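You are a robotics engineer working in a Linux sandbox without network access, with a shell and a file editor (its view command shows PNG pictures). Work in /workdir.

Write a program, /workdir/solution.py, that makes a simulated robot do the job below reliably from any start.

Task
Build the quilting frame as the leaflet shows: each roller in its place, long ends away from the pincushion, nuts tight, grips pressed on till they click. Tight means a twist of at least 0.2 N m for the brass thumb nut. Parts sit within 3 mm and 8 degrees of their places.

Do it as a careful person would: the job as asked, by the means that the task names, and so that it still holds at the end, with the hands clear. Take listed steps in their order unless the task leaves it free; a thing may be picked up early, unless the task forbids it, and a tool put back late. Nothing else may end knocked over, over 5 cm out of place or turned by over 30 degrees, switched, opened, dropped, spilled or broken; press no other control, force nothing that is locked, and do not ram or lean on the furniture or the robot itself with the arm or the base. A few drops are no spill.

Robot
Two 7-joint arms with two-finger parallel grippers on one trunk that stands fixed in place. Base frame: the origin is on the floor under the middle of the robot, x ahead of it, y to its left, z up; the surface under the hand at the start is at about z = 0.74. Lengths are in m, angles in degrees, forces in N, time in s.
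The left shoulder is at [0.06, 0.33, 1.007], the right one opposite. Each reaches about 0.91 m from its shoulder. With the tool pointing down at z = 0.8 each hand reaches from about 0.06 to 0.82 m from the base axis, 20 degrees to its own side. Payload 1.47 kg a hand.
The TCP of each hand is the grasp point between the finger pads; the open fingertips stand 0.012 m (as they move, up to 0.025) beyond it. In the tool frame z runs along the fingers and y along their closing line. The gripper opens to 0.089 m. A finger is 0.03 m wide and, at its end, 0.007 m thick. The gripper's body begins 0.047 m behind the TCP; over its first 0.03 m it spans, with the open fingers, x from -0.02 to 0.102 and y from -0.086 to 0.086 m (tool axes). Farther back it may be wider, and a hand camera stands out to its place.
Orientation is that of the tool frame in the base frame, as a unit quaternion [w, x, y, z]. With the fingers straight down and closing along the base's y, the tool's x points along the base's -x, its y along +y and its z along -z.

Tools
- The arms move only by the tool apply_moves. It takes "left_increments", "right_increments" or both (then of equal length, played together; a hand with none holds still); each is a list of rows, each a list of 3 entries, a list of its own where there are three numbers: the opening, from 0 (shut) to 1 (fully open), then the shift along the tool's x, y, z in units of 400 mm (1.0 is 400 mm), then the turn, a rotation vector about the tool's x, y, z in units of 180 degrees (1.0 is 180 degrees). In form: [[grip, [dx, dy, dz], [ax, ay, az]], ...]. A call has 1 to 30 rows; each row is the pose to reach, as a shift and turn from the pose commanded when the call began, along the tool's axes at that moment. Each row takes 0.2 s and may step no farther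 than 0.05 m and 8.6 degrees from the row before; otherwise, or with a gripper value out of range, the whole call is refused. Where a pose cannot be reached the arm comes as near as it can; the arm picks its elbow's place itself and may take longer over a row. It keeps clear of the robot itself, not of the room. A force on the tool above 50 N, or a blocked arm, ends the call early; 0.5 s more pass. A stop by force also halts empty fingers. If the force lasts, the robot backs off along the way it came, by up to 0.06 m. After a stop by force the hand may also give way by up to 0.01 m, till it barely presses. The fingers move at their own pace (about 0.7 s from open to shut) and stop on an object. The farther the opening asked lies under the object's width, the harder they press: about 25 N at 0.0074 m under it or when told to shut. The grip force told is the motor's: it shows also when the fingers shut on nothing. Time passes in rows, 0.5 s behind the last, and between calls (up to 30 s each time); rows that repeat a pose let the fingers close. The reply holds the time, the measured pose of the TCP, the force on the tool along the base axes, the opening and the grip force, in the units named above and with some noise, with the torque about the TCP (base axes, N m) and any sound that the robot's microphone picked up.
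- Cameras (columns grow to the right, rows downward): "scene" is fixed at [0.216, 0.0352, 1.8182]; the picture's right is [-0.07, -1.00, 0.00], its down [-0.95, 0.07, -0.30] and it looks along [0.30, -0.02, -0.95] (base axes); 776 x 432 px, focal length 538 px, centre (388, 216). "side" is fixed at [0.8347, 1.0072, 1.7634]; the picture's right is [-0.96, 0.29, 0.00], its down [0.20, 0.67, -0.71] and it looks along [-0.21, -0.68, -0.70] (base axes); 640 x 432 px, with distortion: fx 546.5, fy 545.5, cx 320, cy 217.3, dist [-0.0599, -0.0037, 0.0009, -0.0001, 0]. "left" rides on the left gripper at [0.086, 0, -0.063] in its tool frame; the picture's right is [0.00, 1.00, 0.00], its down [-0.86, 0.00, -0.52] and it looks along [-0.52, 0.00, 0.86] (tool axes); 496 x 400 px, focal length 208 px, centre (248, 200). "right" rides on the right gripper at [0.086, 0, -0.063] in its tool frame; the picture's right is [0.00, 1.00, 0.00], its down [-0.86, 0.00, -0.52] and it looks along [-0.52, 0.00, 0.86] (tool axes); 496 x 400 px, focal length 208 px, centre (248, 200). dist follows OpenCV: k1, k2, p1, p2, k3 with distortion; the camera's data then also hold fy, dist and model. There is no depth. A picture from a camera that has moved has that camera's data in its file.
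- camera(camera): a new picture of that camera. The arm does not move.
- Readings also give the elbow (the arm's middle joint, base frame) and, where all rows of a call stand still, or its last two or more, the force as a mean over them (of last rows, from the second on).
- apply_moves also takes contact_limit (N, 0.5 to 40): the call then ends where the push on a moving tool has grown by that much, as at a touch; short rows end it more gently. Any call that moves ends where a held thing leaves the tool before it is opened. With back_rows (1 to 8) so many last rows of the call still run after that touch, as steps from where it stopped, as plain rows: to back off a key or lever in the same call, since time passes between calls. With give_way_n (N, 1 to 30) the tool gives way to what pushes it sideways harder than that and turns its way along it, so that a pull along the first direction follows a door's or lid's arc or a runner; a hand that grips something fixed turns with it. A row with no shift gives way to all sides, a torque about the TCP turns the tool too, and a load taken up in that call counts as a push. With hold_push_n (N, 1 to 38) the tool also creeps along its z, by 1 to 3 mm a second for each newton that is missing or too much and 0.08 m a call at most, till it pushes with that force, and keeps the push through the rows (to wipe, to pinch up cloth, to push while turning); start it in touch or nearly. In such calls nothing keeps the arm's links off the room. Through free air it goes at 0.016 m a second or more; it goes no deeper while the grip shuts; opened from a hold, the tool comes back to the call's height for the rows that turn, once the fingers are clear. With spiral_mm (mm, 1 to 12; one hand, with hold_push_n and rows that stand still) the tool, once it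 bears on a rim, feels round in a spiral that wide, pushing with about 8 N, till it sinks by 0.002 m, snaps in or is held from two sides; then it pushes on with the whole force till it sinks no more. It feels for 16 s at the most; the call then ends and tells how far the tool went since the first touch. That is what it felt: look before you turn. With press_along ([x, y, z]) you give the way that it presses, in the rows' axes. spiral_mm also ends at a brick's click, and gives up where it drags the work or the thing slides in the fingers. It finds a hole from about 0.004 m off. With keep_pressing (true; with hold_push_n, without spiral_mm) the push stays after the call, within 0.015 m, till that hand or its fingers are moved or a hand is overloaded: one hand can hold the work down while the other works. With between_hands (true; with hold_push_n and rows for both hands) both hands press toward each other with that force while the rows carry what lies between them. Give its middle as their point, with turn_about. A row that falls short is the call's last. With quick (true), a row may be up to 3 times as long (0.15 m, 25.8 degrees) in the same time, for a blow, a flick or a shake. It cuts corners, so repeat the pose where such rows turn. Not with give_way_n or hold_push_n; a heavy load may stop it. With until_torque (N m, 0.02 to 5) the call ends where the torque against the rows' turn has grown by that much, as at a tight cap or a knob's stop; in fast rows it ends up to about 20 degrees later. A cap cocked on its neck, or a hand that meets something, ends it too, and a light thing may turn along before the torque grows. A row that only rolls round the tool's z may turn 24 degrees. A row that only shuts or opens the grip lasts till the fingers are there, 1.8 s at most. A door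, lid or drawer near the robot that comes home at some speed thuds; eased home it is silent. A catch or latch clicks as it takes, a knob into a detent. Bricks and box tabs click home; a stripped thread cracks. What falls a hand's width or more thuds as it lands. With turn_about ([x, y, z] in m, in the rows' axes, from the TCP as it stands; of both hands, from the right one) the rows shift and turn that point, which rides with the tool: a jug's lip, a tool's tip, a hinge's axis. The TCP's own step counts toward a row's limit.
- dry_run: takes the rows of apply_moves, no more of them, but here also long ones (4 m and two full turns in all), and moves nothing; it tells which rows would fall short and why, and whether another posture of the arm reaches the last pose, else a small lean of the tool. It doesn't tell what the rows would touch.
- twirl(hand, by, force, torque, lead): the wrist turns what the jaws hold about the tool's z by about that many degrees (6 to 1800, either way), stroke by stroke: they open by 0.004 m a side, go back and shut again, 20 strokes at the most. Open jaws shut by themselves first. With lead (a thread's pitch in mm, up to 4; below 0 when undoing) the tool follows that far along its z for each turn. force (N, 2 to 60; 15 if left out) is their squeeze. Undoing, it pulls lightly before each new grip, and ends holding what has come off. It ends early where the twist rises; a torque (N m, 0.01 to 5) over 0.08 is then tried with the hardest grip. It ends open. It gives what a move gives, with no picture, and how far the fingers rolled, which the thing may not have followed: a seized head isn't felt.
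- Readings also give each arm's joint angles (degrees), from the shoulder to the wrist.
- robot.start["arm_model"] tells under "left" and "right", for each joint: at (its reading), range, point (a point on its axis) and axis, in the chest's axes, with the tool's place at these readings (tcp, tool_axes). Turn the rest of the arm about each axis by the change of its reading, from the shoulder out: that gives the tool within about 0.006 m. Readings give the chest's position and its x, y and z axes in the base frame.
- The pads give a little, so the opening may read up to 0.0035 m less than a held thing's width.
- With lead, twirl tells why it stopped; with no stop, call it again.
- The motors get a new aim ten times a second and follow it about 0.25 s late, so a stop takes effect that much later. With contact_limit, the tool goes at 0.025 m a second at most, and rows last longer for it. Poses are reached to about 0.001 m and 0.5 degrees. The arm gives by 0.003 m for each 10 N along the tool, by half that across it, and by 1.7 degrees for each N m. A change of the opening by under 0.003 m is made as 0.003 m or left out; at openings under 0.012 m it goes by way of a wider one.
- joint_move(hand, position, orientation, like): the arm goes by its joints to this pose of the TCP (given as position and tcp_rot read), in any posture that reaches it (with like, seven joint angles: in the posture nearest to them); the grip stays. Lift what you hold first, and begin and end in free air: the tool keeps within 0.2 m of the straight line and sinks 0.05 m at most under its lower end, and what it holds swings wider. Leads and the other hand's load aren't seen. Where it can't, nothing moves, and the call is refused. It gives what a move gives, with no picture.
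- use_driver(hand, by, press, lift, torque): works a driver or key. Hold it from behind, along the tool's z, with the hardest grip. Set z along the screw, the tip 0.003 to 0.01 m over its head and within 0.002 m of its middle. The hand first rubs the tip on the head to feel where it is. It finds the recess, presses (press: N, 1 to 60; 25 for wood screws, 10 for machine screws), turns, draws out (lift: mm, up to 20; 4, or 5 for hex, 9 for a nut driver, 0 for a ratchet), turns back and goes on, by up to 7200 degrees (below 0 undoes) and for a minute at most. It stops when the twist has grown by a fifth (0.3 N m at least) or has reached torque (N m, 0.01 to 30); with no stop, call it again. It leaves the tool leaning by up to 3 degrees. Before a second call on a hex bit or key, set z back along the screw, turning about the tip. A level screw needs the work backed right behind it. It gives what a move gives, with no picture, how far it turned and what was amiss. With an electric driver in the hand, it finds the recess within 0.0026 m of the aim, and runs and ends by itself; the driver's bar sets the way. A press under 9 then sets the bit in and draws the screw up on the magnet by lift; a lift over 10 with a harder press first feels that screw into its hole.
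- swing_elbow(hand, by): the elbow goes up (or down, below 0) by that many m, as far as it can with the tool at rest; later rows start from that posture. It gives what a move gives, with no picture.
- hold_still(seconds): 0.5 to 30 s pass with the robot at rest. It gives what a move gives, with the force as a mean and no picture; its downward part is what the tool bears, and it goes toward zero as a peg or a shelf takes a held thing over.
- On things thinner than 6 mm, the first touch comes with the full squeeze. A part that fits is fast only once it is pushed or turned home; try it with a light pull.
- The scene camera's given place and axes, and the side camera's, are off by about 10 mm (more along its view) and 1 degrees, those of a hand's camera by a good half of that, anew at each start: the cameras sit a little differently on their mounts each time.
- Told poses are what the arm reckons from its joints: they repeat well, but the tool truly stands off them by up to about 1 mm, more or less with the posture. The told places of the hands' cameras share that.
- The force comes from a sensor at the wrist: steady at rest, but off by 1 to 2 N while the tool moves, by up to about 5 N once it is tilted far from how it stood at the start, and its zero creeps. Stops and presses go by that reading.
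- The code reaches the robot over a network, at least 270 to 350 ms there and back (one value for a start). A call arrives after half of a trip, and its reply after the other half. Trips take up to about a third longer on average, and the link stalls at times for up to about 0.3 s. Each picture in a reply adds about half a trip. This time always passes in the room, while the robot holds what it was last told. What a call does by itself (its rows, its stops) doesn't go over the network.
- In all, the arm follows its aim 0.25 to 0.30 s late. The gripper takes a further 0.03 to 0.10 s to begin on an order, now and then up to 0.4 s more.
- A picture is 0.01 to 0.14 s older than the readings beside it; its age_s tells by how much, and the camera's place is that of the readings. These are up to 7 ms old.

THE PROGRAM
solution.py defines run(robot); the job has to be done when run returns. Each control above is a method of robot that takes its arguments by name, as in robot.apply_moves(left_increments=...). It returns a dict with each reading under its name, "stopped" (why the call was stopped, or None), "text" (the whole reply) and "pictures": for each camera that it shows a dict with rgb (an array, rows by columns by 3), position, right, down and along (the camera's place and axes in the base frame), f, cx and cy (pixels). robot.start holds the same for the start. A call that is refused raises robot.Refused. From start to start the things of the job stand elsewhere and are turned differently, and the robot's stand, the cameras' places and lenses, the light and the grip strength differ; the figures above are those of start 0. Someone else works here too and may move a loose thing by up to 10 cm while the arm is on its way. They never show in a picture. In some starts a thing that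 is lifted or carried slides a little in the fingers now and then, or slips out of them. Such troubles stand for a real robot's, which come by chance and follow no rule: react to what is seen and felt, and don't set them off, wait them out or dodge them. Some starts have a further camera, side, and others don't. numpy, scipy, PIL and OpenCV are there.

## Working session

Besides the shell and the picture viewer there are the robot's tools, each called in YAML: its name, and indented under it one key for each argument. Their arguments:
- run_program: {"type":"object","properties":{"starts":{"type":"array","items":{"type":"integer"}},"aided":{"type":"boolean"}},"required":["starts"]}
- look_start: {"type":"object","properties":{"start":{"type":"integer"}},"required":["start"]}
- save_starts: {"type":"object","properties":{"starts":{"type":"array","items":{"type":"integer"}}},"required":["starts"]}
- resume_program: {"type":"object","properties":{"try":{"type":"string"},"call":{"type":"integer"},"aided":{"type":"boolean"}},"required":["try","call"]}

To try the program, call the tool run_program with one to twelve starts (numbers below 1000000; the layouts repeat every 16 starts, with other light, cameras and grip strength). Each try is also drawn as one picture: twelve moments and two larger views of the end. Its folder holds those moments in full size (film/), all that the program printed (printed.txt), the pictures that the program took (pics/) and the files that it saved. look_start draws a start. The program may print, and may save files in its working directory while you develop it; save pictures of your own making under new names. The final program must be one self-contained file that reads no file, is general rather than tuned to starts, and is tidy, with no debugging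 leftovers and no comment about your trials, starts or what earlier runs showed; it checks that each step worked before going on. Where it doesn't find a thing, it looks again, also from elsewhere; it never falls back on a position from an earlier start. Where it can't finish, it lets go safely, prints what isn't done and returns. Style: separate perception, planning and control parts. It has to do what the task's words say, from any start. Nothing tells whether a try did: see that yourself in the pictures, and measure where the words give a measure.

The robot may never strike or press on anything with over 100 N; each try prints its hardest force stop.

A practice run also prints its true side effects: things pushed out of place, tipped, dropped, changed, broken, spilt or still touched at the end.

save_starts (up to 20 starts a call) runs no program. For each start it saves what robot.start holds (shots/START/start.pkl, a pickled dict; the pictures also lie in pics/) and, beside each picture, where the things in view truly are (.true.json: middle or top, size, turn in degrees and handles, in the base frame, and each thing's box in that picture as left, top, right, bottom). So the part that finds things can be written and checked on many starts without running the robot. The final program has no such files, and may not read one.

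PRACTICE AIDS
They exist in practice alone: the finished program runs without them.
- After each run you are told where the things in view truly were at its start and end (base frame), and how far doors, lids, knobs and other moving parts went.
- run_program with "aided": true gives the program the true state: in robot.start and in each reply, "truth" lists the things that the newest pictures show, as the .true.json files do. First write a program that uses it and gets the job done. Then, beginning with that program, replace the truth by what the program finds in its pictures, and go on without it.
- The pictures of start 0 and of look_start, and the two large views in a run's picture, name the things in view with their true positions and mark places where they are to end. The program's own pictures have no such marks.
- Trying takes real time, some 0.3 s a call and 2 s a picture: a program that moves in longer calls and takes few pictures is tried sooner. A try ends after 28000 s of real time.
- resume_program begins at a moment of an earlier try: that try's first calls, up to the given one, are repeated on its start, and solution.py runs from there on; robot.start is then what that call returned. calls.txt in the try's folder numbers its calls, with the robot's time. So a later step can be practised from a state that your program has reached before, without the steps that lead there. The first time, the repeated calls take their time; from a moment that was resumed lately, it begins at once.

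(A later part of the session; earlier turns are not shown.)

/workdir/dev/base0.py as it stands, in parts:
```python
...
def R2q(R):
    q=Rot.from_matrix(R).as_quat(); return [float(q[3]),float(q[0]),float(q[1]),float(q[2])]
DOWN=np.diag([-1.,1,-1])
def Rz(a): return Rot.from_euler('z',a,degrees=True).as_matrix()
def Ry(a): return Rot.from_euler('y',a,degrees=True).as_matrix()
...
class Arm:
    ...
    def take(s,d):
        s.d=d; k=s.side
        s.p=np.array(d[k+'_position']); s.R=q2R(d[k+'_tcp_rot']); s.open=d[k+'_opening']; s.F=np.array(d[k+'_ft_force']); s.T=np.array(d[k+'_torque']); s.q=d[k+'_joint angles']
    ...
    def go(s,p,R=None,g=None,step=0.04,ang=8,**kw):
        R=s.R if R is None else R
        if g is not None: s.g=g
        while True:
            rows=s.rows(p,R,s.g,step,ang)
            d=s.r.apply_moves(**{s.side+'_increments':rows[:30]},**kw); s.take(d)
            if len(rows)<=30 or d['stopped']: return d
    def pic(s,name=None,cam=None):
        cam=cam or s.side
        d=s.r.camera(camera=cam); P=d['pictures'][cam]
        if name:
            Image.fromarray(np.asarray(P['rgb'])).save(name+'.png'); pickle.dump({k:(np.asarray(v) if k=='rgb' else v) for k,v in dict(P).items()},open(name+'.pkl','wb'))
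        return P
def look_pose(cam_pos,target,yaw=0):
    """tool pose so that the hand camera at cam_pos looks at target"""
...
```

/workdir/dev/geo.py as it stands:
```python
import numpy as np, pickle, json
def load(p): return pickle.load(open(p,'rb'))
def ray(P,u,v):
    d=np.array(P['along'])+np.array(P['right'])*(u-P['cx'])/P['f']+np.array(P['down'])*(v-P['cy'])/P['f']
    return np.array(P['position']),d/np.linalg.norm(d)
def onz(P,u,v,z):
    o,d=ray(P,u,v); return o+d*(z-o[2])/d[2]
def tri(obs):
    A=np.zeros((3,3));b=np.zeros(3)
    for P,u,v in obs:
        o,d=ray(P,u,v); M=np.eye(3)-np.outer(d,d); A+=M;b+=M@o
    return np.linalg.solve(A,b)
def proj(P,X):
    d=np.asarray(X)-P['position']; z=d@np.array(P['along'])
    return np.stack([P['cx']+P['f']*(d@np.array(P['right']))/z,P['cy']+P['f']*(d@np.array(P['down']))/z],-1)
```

```bash
cd /workdir; python3 -c "
import sys; sys.path.insert(0,'dev')
from geo import *
a=load('runs/002_start0/a2.pkl')
o,d=ray(a,480/3,1082/3)
B=np.array([0.853,-0.072,0.745])
for t in np.arange(0.45,0.7,0.02): X=o+d*t; print(X,np.linalg.norm(X-B))
"
cat dev/base0.py > solution.py; cat >> solution.py <<'EOF'
def run(robot):
    L=Arm(robot,'left')
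    def view(name,c,t,yaw=0):
        p,R=look_pose(c,t,yaw)
        d=L.go(p,R); 
        print(name,p.round(3),L.p,d['stopped'],d['text'].split('\n')[-1]); L.pic(name)
    L.go([0.5,0.2,1.1],DOWN)
    view('l1',[0.72,0.25,1.0],[0.88,0.29,0.90],15)
    view('l2',[0.74,0.12,1.0],[0.90,0.16,0.90],15)
    view('l3',[0.73,0.05,0.96],[0.87,0.06,0.83],10)
    view('l4',[0.70,0.22,0.96],[0.82,0.25,0.83],15)
    L.go([0.5,0.2,1.05],DOWN)
    L.go([0.46,0.21,0.83],DOWN); L.pic('n1')
    L.go([0.42,0.21,0.81],DOWN); L.pic('n2')
    L.go([0.46,0.06,0.83],DOWN); L.pic('n3')
    L.go([0.42,0.02,0.81],DOWN); L.pic('n4')
    L.go([0.46,-0.15,0.83],DOWN); L.pic('n5')
    L.go([0.55,-0.1,0.85],Ry(-10)@DOWN); L.pic('n6')
    L.go([0.45,-0.1,0.95],DOWN)
    L.go([0.45,0.43,0.95],DOWN)
    L.go([0.48,0.43,0.83],DOWN); L.pic('r1')
    L.go([0.72,0.43,0.85],DOWN); L.pic('r2')
    L.go([0.6,0.43,0.95],DOWN); L.pic('r3')
    L.go([0.6,0.23,0.95],DOWN); L.pic('b1')
    L.go([0.53,0.23,0.90],DOWN); L.pic('b2')
EOF
```

```text
[0.87441455 0.00757872 1.02075566] 0.2878064290664785
[0.89337075 0.00121333 1.02037591] 0.287787912987012
[ 0.91232695 -0.00515206  1.01999617] 0.28915605667328165
[ 0.93128315 -0.01151745  1.01961642] 0.29189136225702916
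[ 0.95023936 -0.01788284  1.01923667] 0.2959559251133288
[ 0.96919556 -0.02424823  1.01885692] 0.30129595393750064
[ 0.98815176 -0.03061362  1.01847717] 0.30784508134535876
[ 1.00710796 -0.03697901  1.01809742] 0.31552802784848255
[ 1.02606416 -0.0433444   1.01771768] 0.32426421111090076
[ 1.04502037 -0.04970979  1.01733793] 0.33397098804656233
[ 1.06397657 -0.05607518  1.01695818] 0.34456634064606356
[ 1.08293277 -0.06244057  1.01657843] 0.355970933301641
[ 1.10188897 -0.06880596  1.01619868] 0.368109559241625
```

```bash
cd /workdir; sed -i 's/\[0.72,0.25,1.0\],\[0.88,0.29,0.90\]/[0.67,0.23,1.0],[0.85,0.28,0.96]/; s/\[0.74,0.12,1.0\],\[0.90,0.16,0.90\]/[0.715,0.06,1.0],[0.90,0.11,0.96]/; s/\[0.73,0.05,0.96\],\[0.87,0.06,0.83\]/[0.70,0.03,0.94],[0.87,0.07,0.87]/; s/\[0.70,0.22,0.96\],\[0.82,0.25,0.83\]/[0.65,0.21,0.94],[0.82,0.25,0.87]/' solution.py
```

```text
(no output)
```

run_program:
  starts: [0]

```text
start 0: the program ran to its end; ended at 48 s after 34 calls; force stops 0; side effects: none; picture: runs/003_start0/film.png
truly, at the start (base frame, m): quilting frame base middle [0.606, 0.162, 0.807], turned -86.0 degrees; round leg middle [0.389, 0.389, 0.766], turned 14.0 degrees; round leg middle [0.391, 0.171, 0.766], turned -88.0 degrees; round leg middle [0.439, -0.094, 0.766], turned 164.0 degrees; round leg middle [0.473, 0.035, 0.766], turned -101.0 degrees; notched cheek middle [0.597, -0.097, 0.763], turned -90.0 degrees; top bar middle [0.597, -0.203, 0.752], turned -90.0 degrees; notched cheek middle [0.597, -0.15, 0.763], turned -90.0 degrees; top bar middle [0.575, -0.264, 0.752], turned -82.0 degrees; cloth roller middle [0.567, 0.429, 0.767], turned 90.0 degrees; cloth roller middle [0.567, 0.369, 0.767], turned 90.0 degrees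; cloth roller middle [0.567, 0.489, 0.767], turned 90.0 degrees; pincushion middle [0.426, -0.231, 0.765], turned 162.0 degrees; brass thumb nut middle [0.413, 0.241, 0.753], turned -61.0 degrees; brass thumb nut middle [0.367, 0.212, 0.747], turned -13.0 degrees; brass thumb nut middle [0.365, -0.079, 0.747], turned -87.0 degrees
truly, at the end (base frame, m): quilting frame base middle [0.606, 0.162, 0.807], turned -86.0 degrees; round leg middle [0.389, 0.389, 0.766], turned 14.0 degrees; round leg middle [0.391, 0.171, 0.766], turned -88.0 degrees; round leg middle [0.439, -0.094, 0.766], turned 164.0 degrees; round leg middle [0.473, 0.035, 0.766], turned -101.0 degrees; notched cheek middle [0.597, -0.097, 0.763], turned -90.0 degrees; top bar middle [0.597, -0.203, 0.752], turned -90.0 degrees; notched cheek middle [0.597, -0.15, 0.763], turned -90.0 degrees; top bar middle [0.575, -0.264, 0.752], turned -82.0 degrees; cloth roller middle [0.567, 0.429, 0.767], turned 90.0 degrees; cloth roller middle [0.567, 0.369, 0.767], turned 90.0 degrees; cloth roller middle [0.567, 0.489, 0.767], turned 90.0 degrees; pincushion middle [0.426, -0.231, 0.765], turned 162.0 degrees; brass thumb nut middle [0.413, 0.241, 0.753], turned -61.0 degrees; brass thumb nut middle [0.367, 0.212, 0.747], turned -13.0 degrees; brass thumb nut middle [0.365, -0.079, 0.747], turned -87.0 degrees
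l1 [0.771 0.258 1.02 ] [0.7702 0.2577 1.0203] None chest axes: [[1.0, -0.0001, 0.0], [0.0001, 1.0, 0.0], [0.0, 0.0, 1.0]]
l2 [0.816 0.087 1.02 ] [0.8169 0.0874 1.0202] None chest axes: [[1.0, 0.0, 0.0], [0.0, 1.0, 0.0], [0.0, 0.0, 1.0]]
l3 [0.804 0.054 0.942] [0.8043 0.0534 0.9424] None chest axes: [[1.0, 0.0, 0.0001], [0.0, 1.0, 0.0], [-0.0001, 0.0, 1.0]]
l4 [0.754 0.235 0.942] [0.7537 0.2361 0.9407] None chest axes: [[1.0, 0.0001, 0.0], [-0.0001, 1.0, -0.0001], [0.0, 0.0001, 1.0]]
```

```bash
cd /workdir; cat > dev/mont.py <<'EOF'
import sys
from PIL import Image
# usage: mont.py out scale cols rot files...
out,sc,cols,rot=sys.argv[1],float(sys.argv[2]),int(sys.argv[3]),int(sys.argv[4])
ims=[Image.open(f).convert('RGB').rotate(rot,expand=True) for f in sys.argv[5:]]
ims=[i.resize((int(i.width*sc),int(i.height*sc)),Image.BICUBIC) for i in ims]
w=max(i.width for i in ims);h=max(i.height for i in ims)
im=Image.new('RGB',(w*cols,h*((len(ims)+cols-1)//cols)))
for k,i in enumerate(ims): im.paste(i,((k%cols)*w,(k//cols)*h))
im.save(out)
EOF
R=runs/003_start0; python3 dev/mont.py pics/t.png 1.7 2 180 $R/l1.png $R/l2.png $R/l4.png $R/l3.png;  python3 dev/mont.py pics/t2.png 1.7 2 0 $R/n1.png $R/n2.png $R/n4.png $R/n5.png; python3 dev/mont.py pics/t3.png 1.7 2 0 $R/n6.png $R/r1.png $R/r2.png $R/b2.png
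```

```text
(no output)
```

View /workdir/pics/t.png

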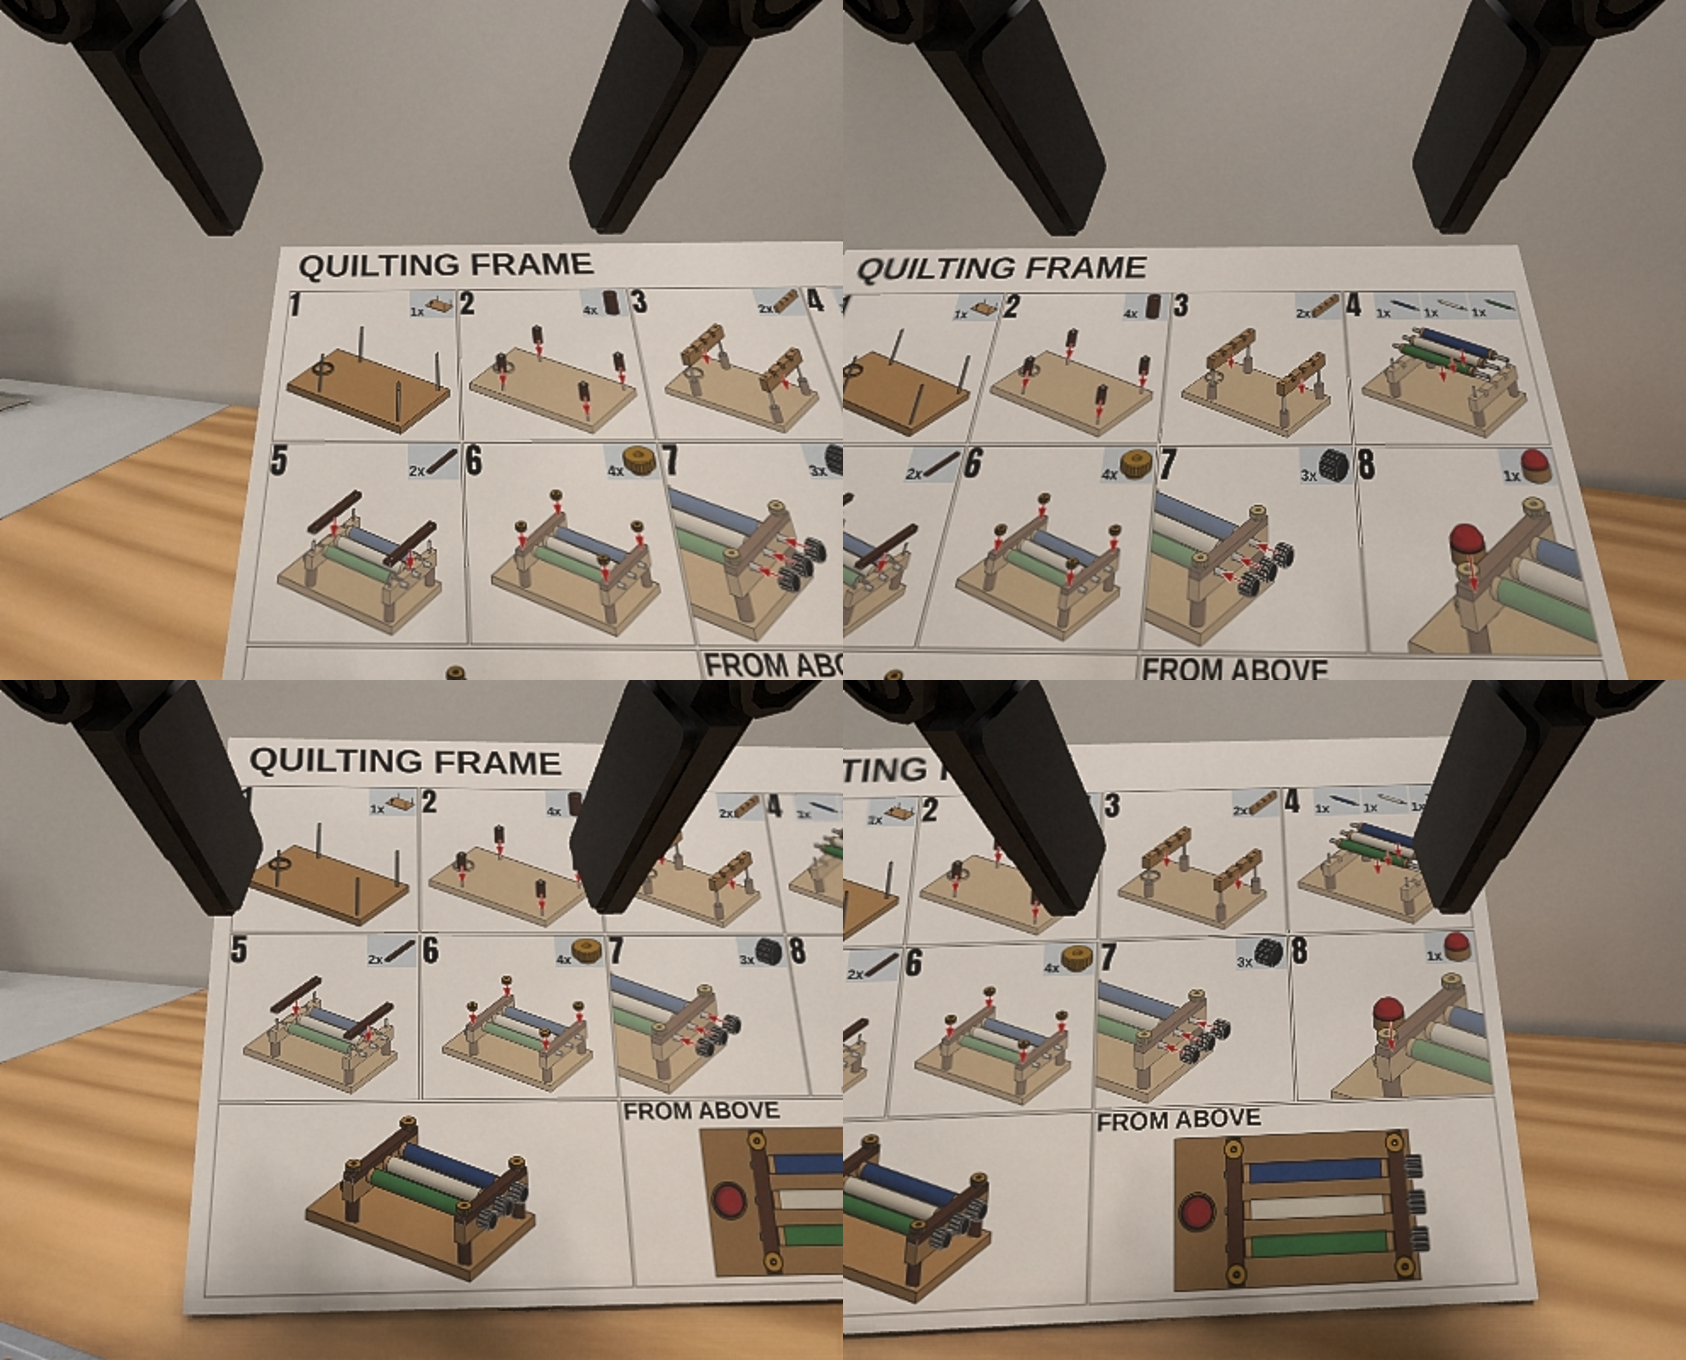

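View /workdir/pics/t2.png

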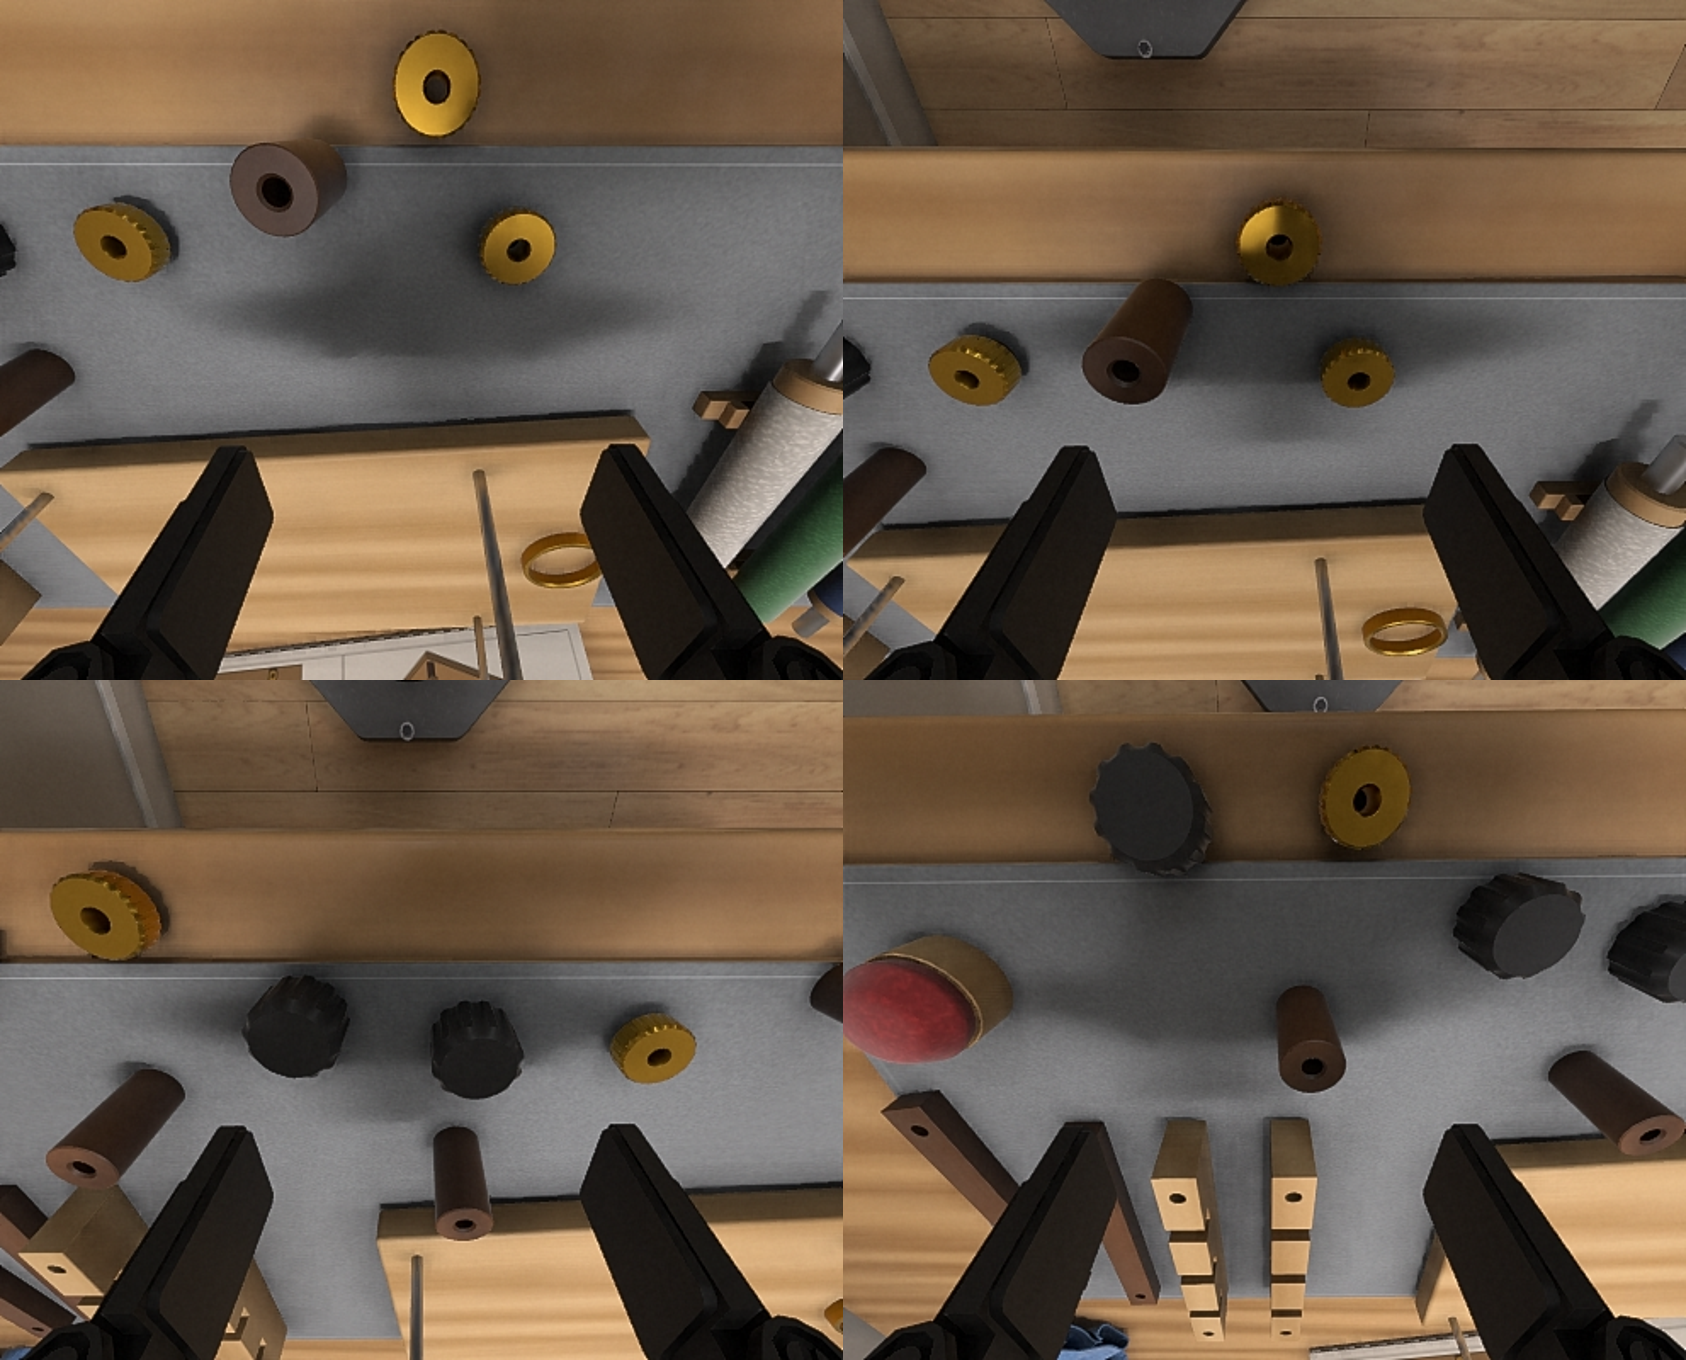

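View /workdir/pics/t3.png

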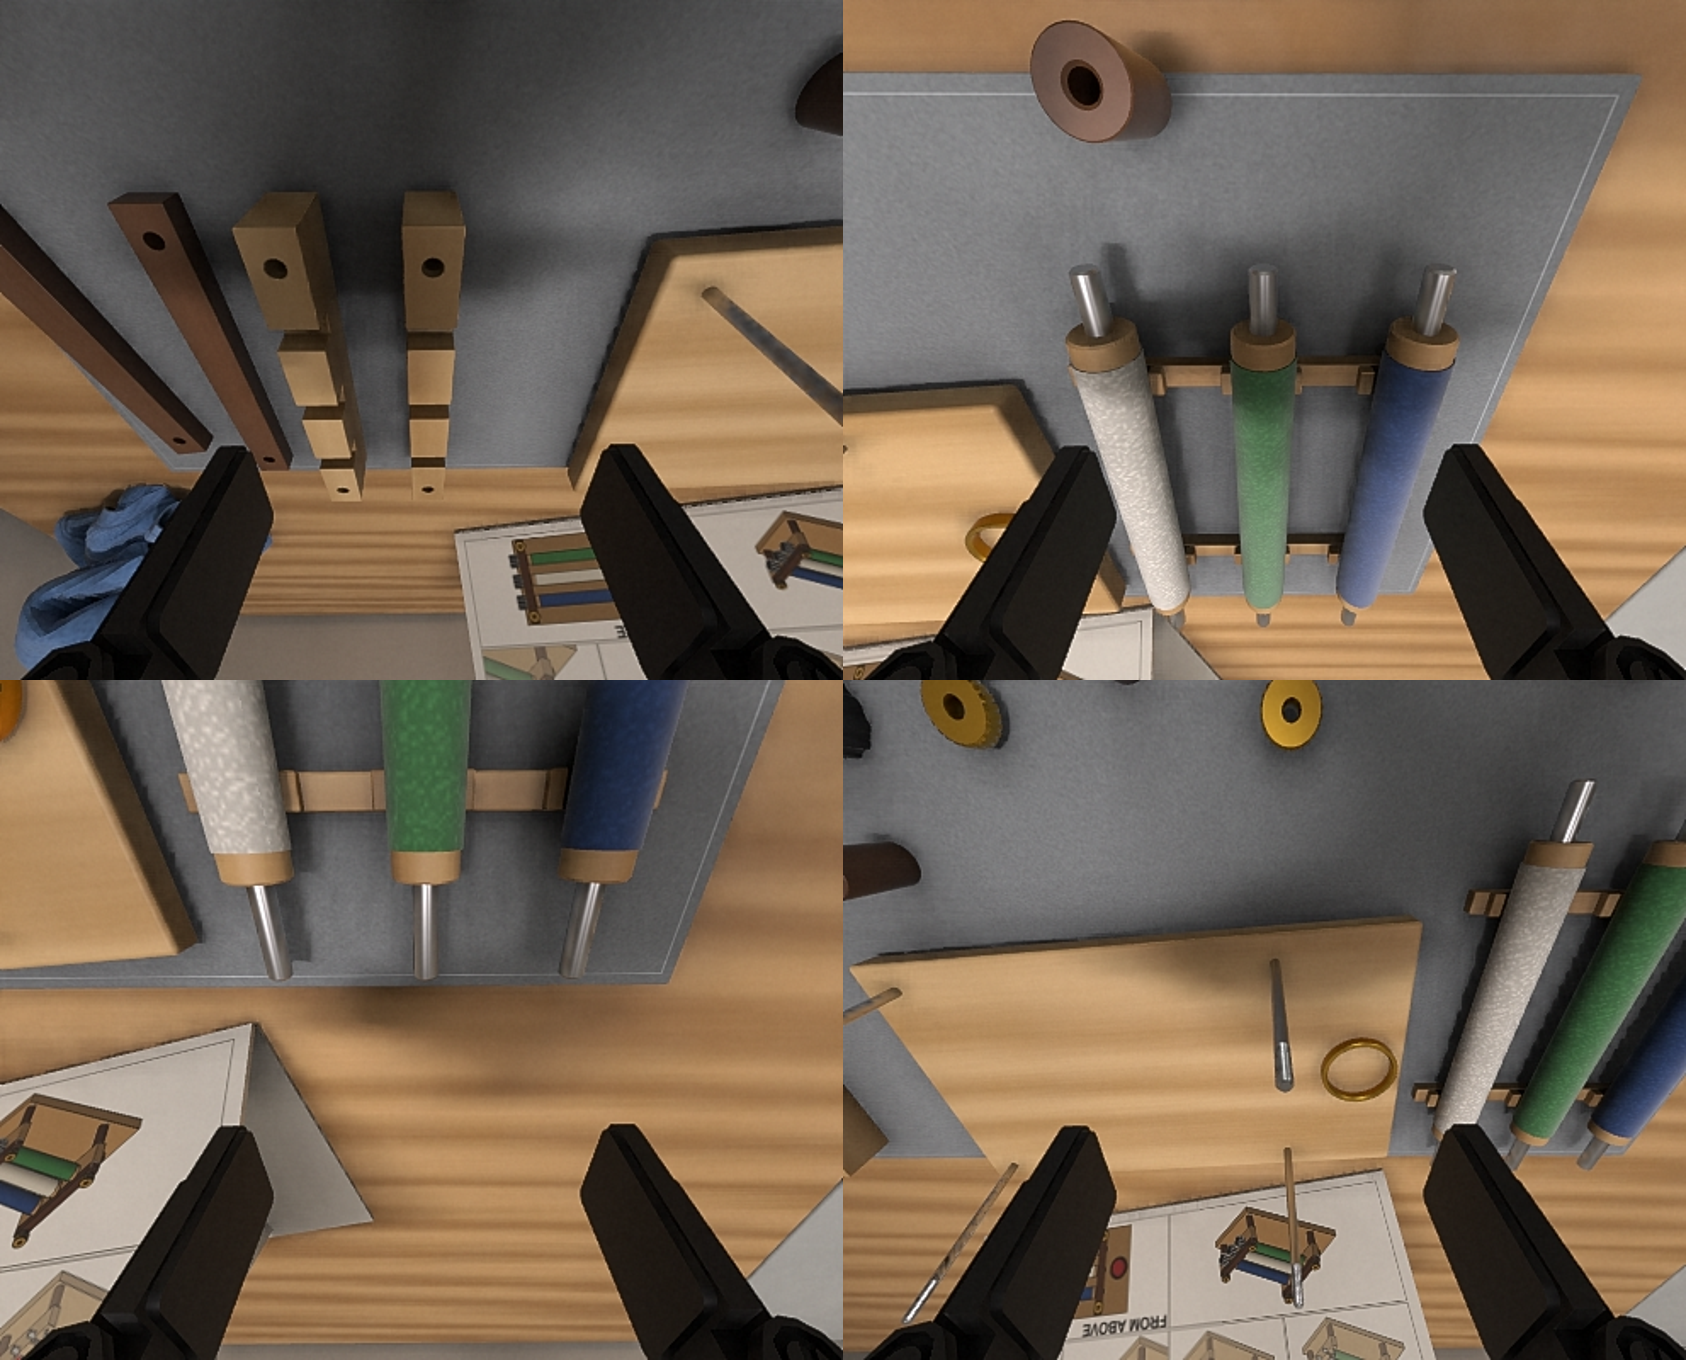

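```bash
cd /workdir; cat > dev/kin0.py <<'EOF'
def rotvec_R(v):
    a=np.linalg.norm(v)
    if a<1e-12: return np.eye(3)
    k=v/a; K=np.array([[0,-k[2],k[1]],[k[2],0,-k[0]],[-k[1],k[0],0]])
    return np.eye(3)+np.sin(a)*K+(1-np.cos(a))*K@K
class Kin:
    def __init__(s,start,side):
        m=start['arm_model'][side]; o=np.array(start['chest position'])
        s.at=np.radians(m['at']); s.lim=np.radians(m['range']); s.pt=np.array(m['point'])+o
        s.ax=np.array(m['axis']); s.ax/=np.linalg.norm(s.ax,axis=1)[:,None]
        s.tcp=np.array(m['tcp'])+o; s.R=np.array(m['tool_axes']).T; s.sign=1 if side=='left' else -1
    def fk(s,q):
        R=np.eye(3); t=np.zeros(3); P=[];A=[]
        for i in range(7):
            P.append(R@s.pt[i]+t); A.append(R@s.ax[i])
            Ri=rotvec_R(s.ax[i]*(q[i]-s.at[i])); t=t+R@(s.pt[i]-Ri@s.pt[i]); R=R@Ri
        return R@s.tcp+t,R@s.R,np.array(P),np.array(A)
    def ik(s,p,R,q0,rest=None,n=80):
        q=np.array(q0,float); rest=q.copy() if rest is None else rest
        for it in range(n):
            pp,RR,P,A=s.fk(q)
            e=np.r_[p-pp,0.3*Rot.from_matrix(R@RR.T).as_rotvec()]
            J=np.r_[np.cross(A,pp-P).T,0.3*A.T]
            Ji=J.T@np.linalg.inv(J@J.T+1e-4*np.eye(6))
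            dq=Ji@e
            if it<n-15: dq+=0.2*(np.eye(7)-np.linalg.pinv(J)@J)@(rest-q)
            dq*=min(1,0.4/max(1e-9,np.abs(dq).max()))
            q=np.clip(q+dq,s.lim[:,0]+0.03,s.lim[:,1]-0.03)
        return q,np.linalg.norm(e)
def tool(yaw,tilt):
    """yaw: heading of the camera side; tilt>0: fingers lean toward the heading (camera up)"""
    return Rz(yaw)@Ry(-tilt)@np.diag([1.,-1,-1])
EOF
cat dev/base0.py dev/kin0.py > /tmp/k.py; cat >> /tmp/k.py <<'EOF'
d=pickle.load(open('shots/0/start.pkl','rb'))
np.set_printoptions(precision=3,suppress=True,linewidth=150)
for side in ('left','right'):
    K=Kin(d,side); p,R,P,A=K.fk(np.zeros(7)); print(side,p,'\n',R,'\n',np.c_[P,A])
K=Kin(d,'right')
print(K.fk(np.radians([27.8,-22.3,-8.7,120.7,-3.4,81.5,-159.8]))[0])
print(tool(0,31))
for p,R in [([0.5,-0.15,0.95],tool(0,31)),([0.75,-0.05,0.825],tool(90,80)),([0.75,-0.05,0.825],tool(90,70)),([0.5,-0.15,0.825],tool(90,80)),([0.787,0,0.87],tool(25,30)),([0.787,0,0.87],tool(65,35))]:
    q,e=K.ik(np.array(p),R,np.radians([20,0,0,100,0,60,0])); print(np.degrees(q),e, K.fk(q)[2][[3,5]].ravel())
EOF
python3 /tmp/k.py
```

```text
left [-0.041  0.33   1.889] 
 [[-1. -0. -0.]
 [ 0. -1. -0.]
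 [-0. -0.  1.]] 
 [[ 0.06   0.33   1.007  0.     0.    -1.   ]
 [ 0.06   0.33   1.007 -0.     1.     0.   ]
 [ 0.06   0.33   1.3   -0.     0.    -1.   ]
 [ 0.112  0.33   1.3    0.     1.     0.   ]
 [ 0.035  0.33   1.642  0.     0.    -1.   ]
 [ 0.035  0.33   1.642  0.     1.     0.   ]
 [-0.041  0.33   1.739  0.     0.    -1.   ]]
right [-0.041 -0.33   1.889] 
 [[-1. -0.  0.]
 [ 0. -1. -0.]
 [ 0. -0.  1.]] 
 [[ 0.06  -0.33   1.007  0.     0.     1.   ]
 [ 0.06  -0.33   1.007  0.     1.     0.   ]
 [ 0.06  -0.33   1.3    0.    -0.     1.   ]
 [ 0.113 -0.33   1.3    0.     1.    -0.   ]
 [ 0.035 -0.33   1.642  0.    -0.     1.   ]
 [ 0.035 -0.33   1.642  0.     1.     0.   ]
 [-0.041 -0.33   1.739  0.    -0.     1.   ]]
[ 0.409 -0.224  1.076]
[[ 0.857  0.     0.515]
 [ 0.    -1.     0.   ]
 [ 0.515  0.    -0.857]]
[ 10.206 -12.817  13.828 144.098 -25.729  21.789  46.216] 2.8205891466420567e-16 [ 0.043 -0.32   1.304  0.328 -0.205  1.134]
[ -14.008   82.976   46.743   49.506   37.729   64.125 -114.115] 3.1242241226777637e-16 [ 0.356 -0.364  1.007  0.681 -0.288  0.898]
[ -13.404   77.098   44.182   54.062   32.146   59.223 -108.779] 8.081681424952943e-16 [ 0.354 -0.362  1.036  0.678 -0.274  0.932]
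[ -17.682   34.426   11.417  123.13    75.83    78.212 -155.81 ] 3.21466639031531e-16 [ 0.261 -0.383  1.219  0.469 -0.381  0.936]
[23.707 54.616  1.064 62.648 -0.746 32.736 -0.386] 5.711974872154847e-16 [ 0.306 -0.221  1.134  0.615 -0.08   1.046]
[  8.668  62.097  22.196  51.878   9.248  44.402 -54.976] 4.155316747334717e-16 [ 0.335 -0.268  1.101  0.656 -0.134  1.047]
```

```bash
cd /workdir; python3 - <<'EOF'
s=open('dev/base0.py').read()
s=s.replace("pickle.dump({k:(np.asarray(v) if k=='rgb' else v) for k,v in dict(P).items()},open(name+'.pkl','wb'))","s.take(d); pickle.dump(dict({k:(np.asarray(v) if k=='rgb' else v) for k,v in dict(P).items()},p=s.p,R=s.R,open=s.open,q=s.q,truth=d.get('truth')),open(name+'.pkl','wb'))")
open('dev/base0.py','w').write(s)
EOF
cat dev/base0.py dev/kin0.py > solution.py; cat >> solution.py <<'EOF'
def run(robot):
    np.set_printoptions(precision=3,suppress=True,linewidth=150)
    arms={k:Arm(robot,k) for k in ('left','right')}; kin={k:Kin(robot.start,k) for k in arms}
    def jm(side,p,R):
        A=arms[side];K=kin[side]
        q,e=K.ik(np.array(p),R,np.radians([20,0,0,100,0,60,0]))
        t=time.time()
        d=robot.joint_move(hand=side,position=list(map(float,p)),orientation=R2q(R),like=list(map(float,np.degrees(q))))
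        A.take(d)
        print(side,'t',d['t'],'real %.1f'%(time.time()-t),'want',np.degrees(q).round(1),'got',A.q,'err',(A.p-p)*1000,d['stopped'], K.fk(np.radians(A.q))[0]-A.p)
    print(time.time())
    bx,by=[t for t in robot.start['truth'] if 'base' in t['name']][0]['centre'][:2]
    jm('right',[0.42,-0.22,1.05],tool(0,31))
    for side,c in (('left',[bx-0.1,by+0.17]),('right',[bx-0.1,by-0.25])):
        A=arms[side]
        for i,(dx,dy,z,yaw,tilt) in enumerate([(0,0,0.97,0,31),(-0.08,0,0.93,0,31),(0,0.0,0.93,0,0),(0,0,0.93,70,0),(0,0,0.93,-70,0),(0,0,0.93,140*(1 if side=='left' else -1),0),(0,0.03,0.93,0,45)]):
            jm(side,np.array([c[0]+dx,c[1]+dy,z]),tool(yaw,tilt)); t=time.time(); A.pic(f'{side}{i}'); print('pic %.1f'%(time.time()-t))
        if side=='left': jm(side,[0.4,0.45,1.05],tool(0,31))
    print(time.time())
EOF
```

```text
(no output)
```

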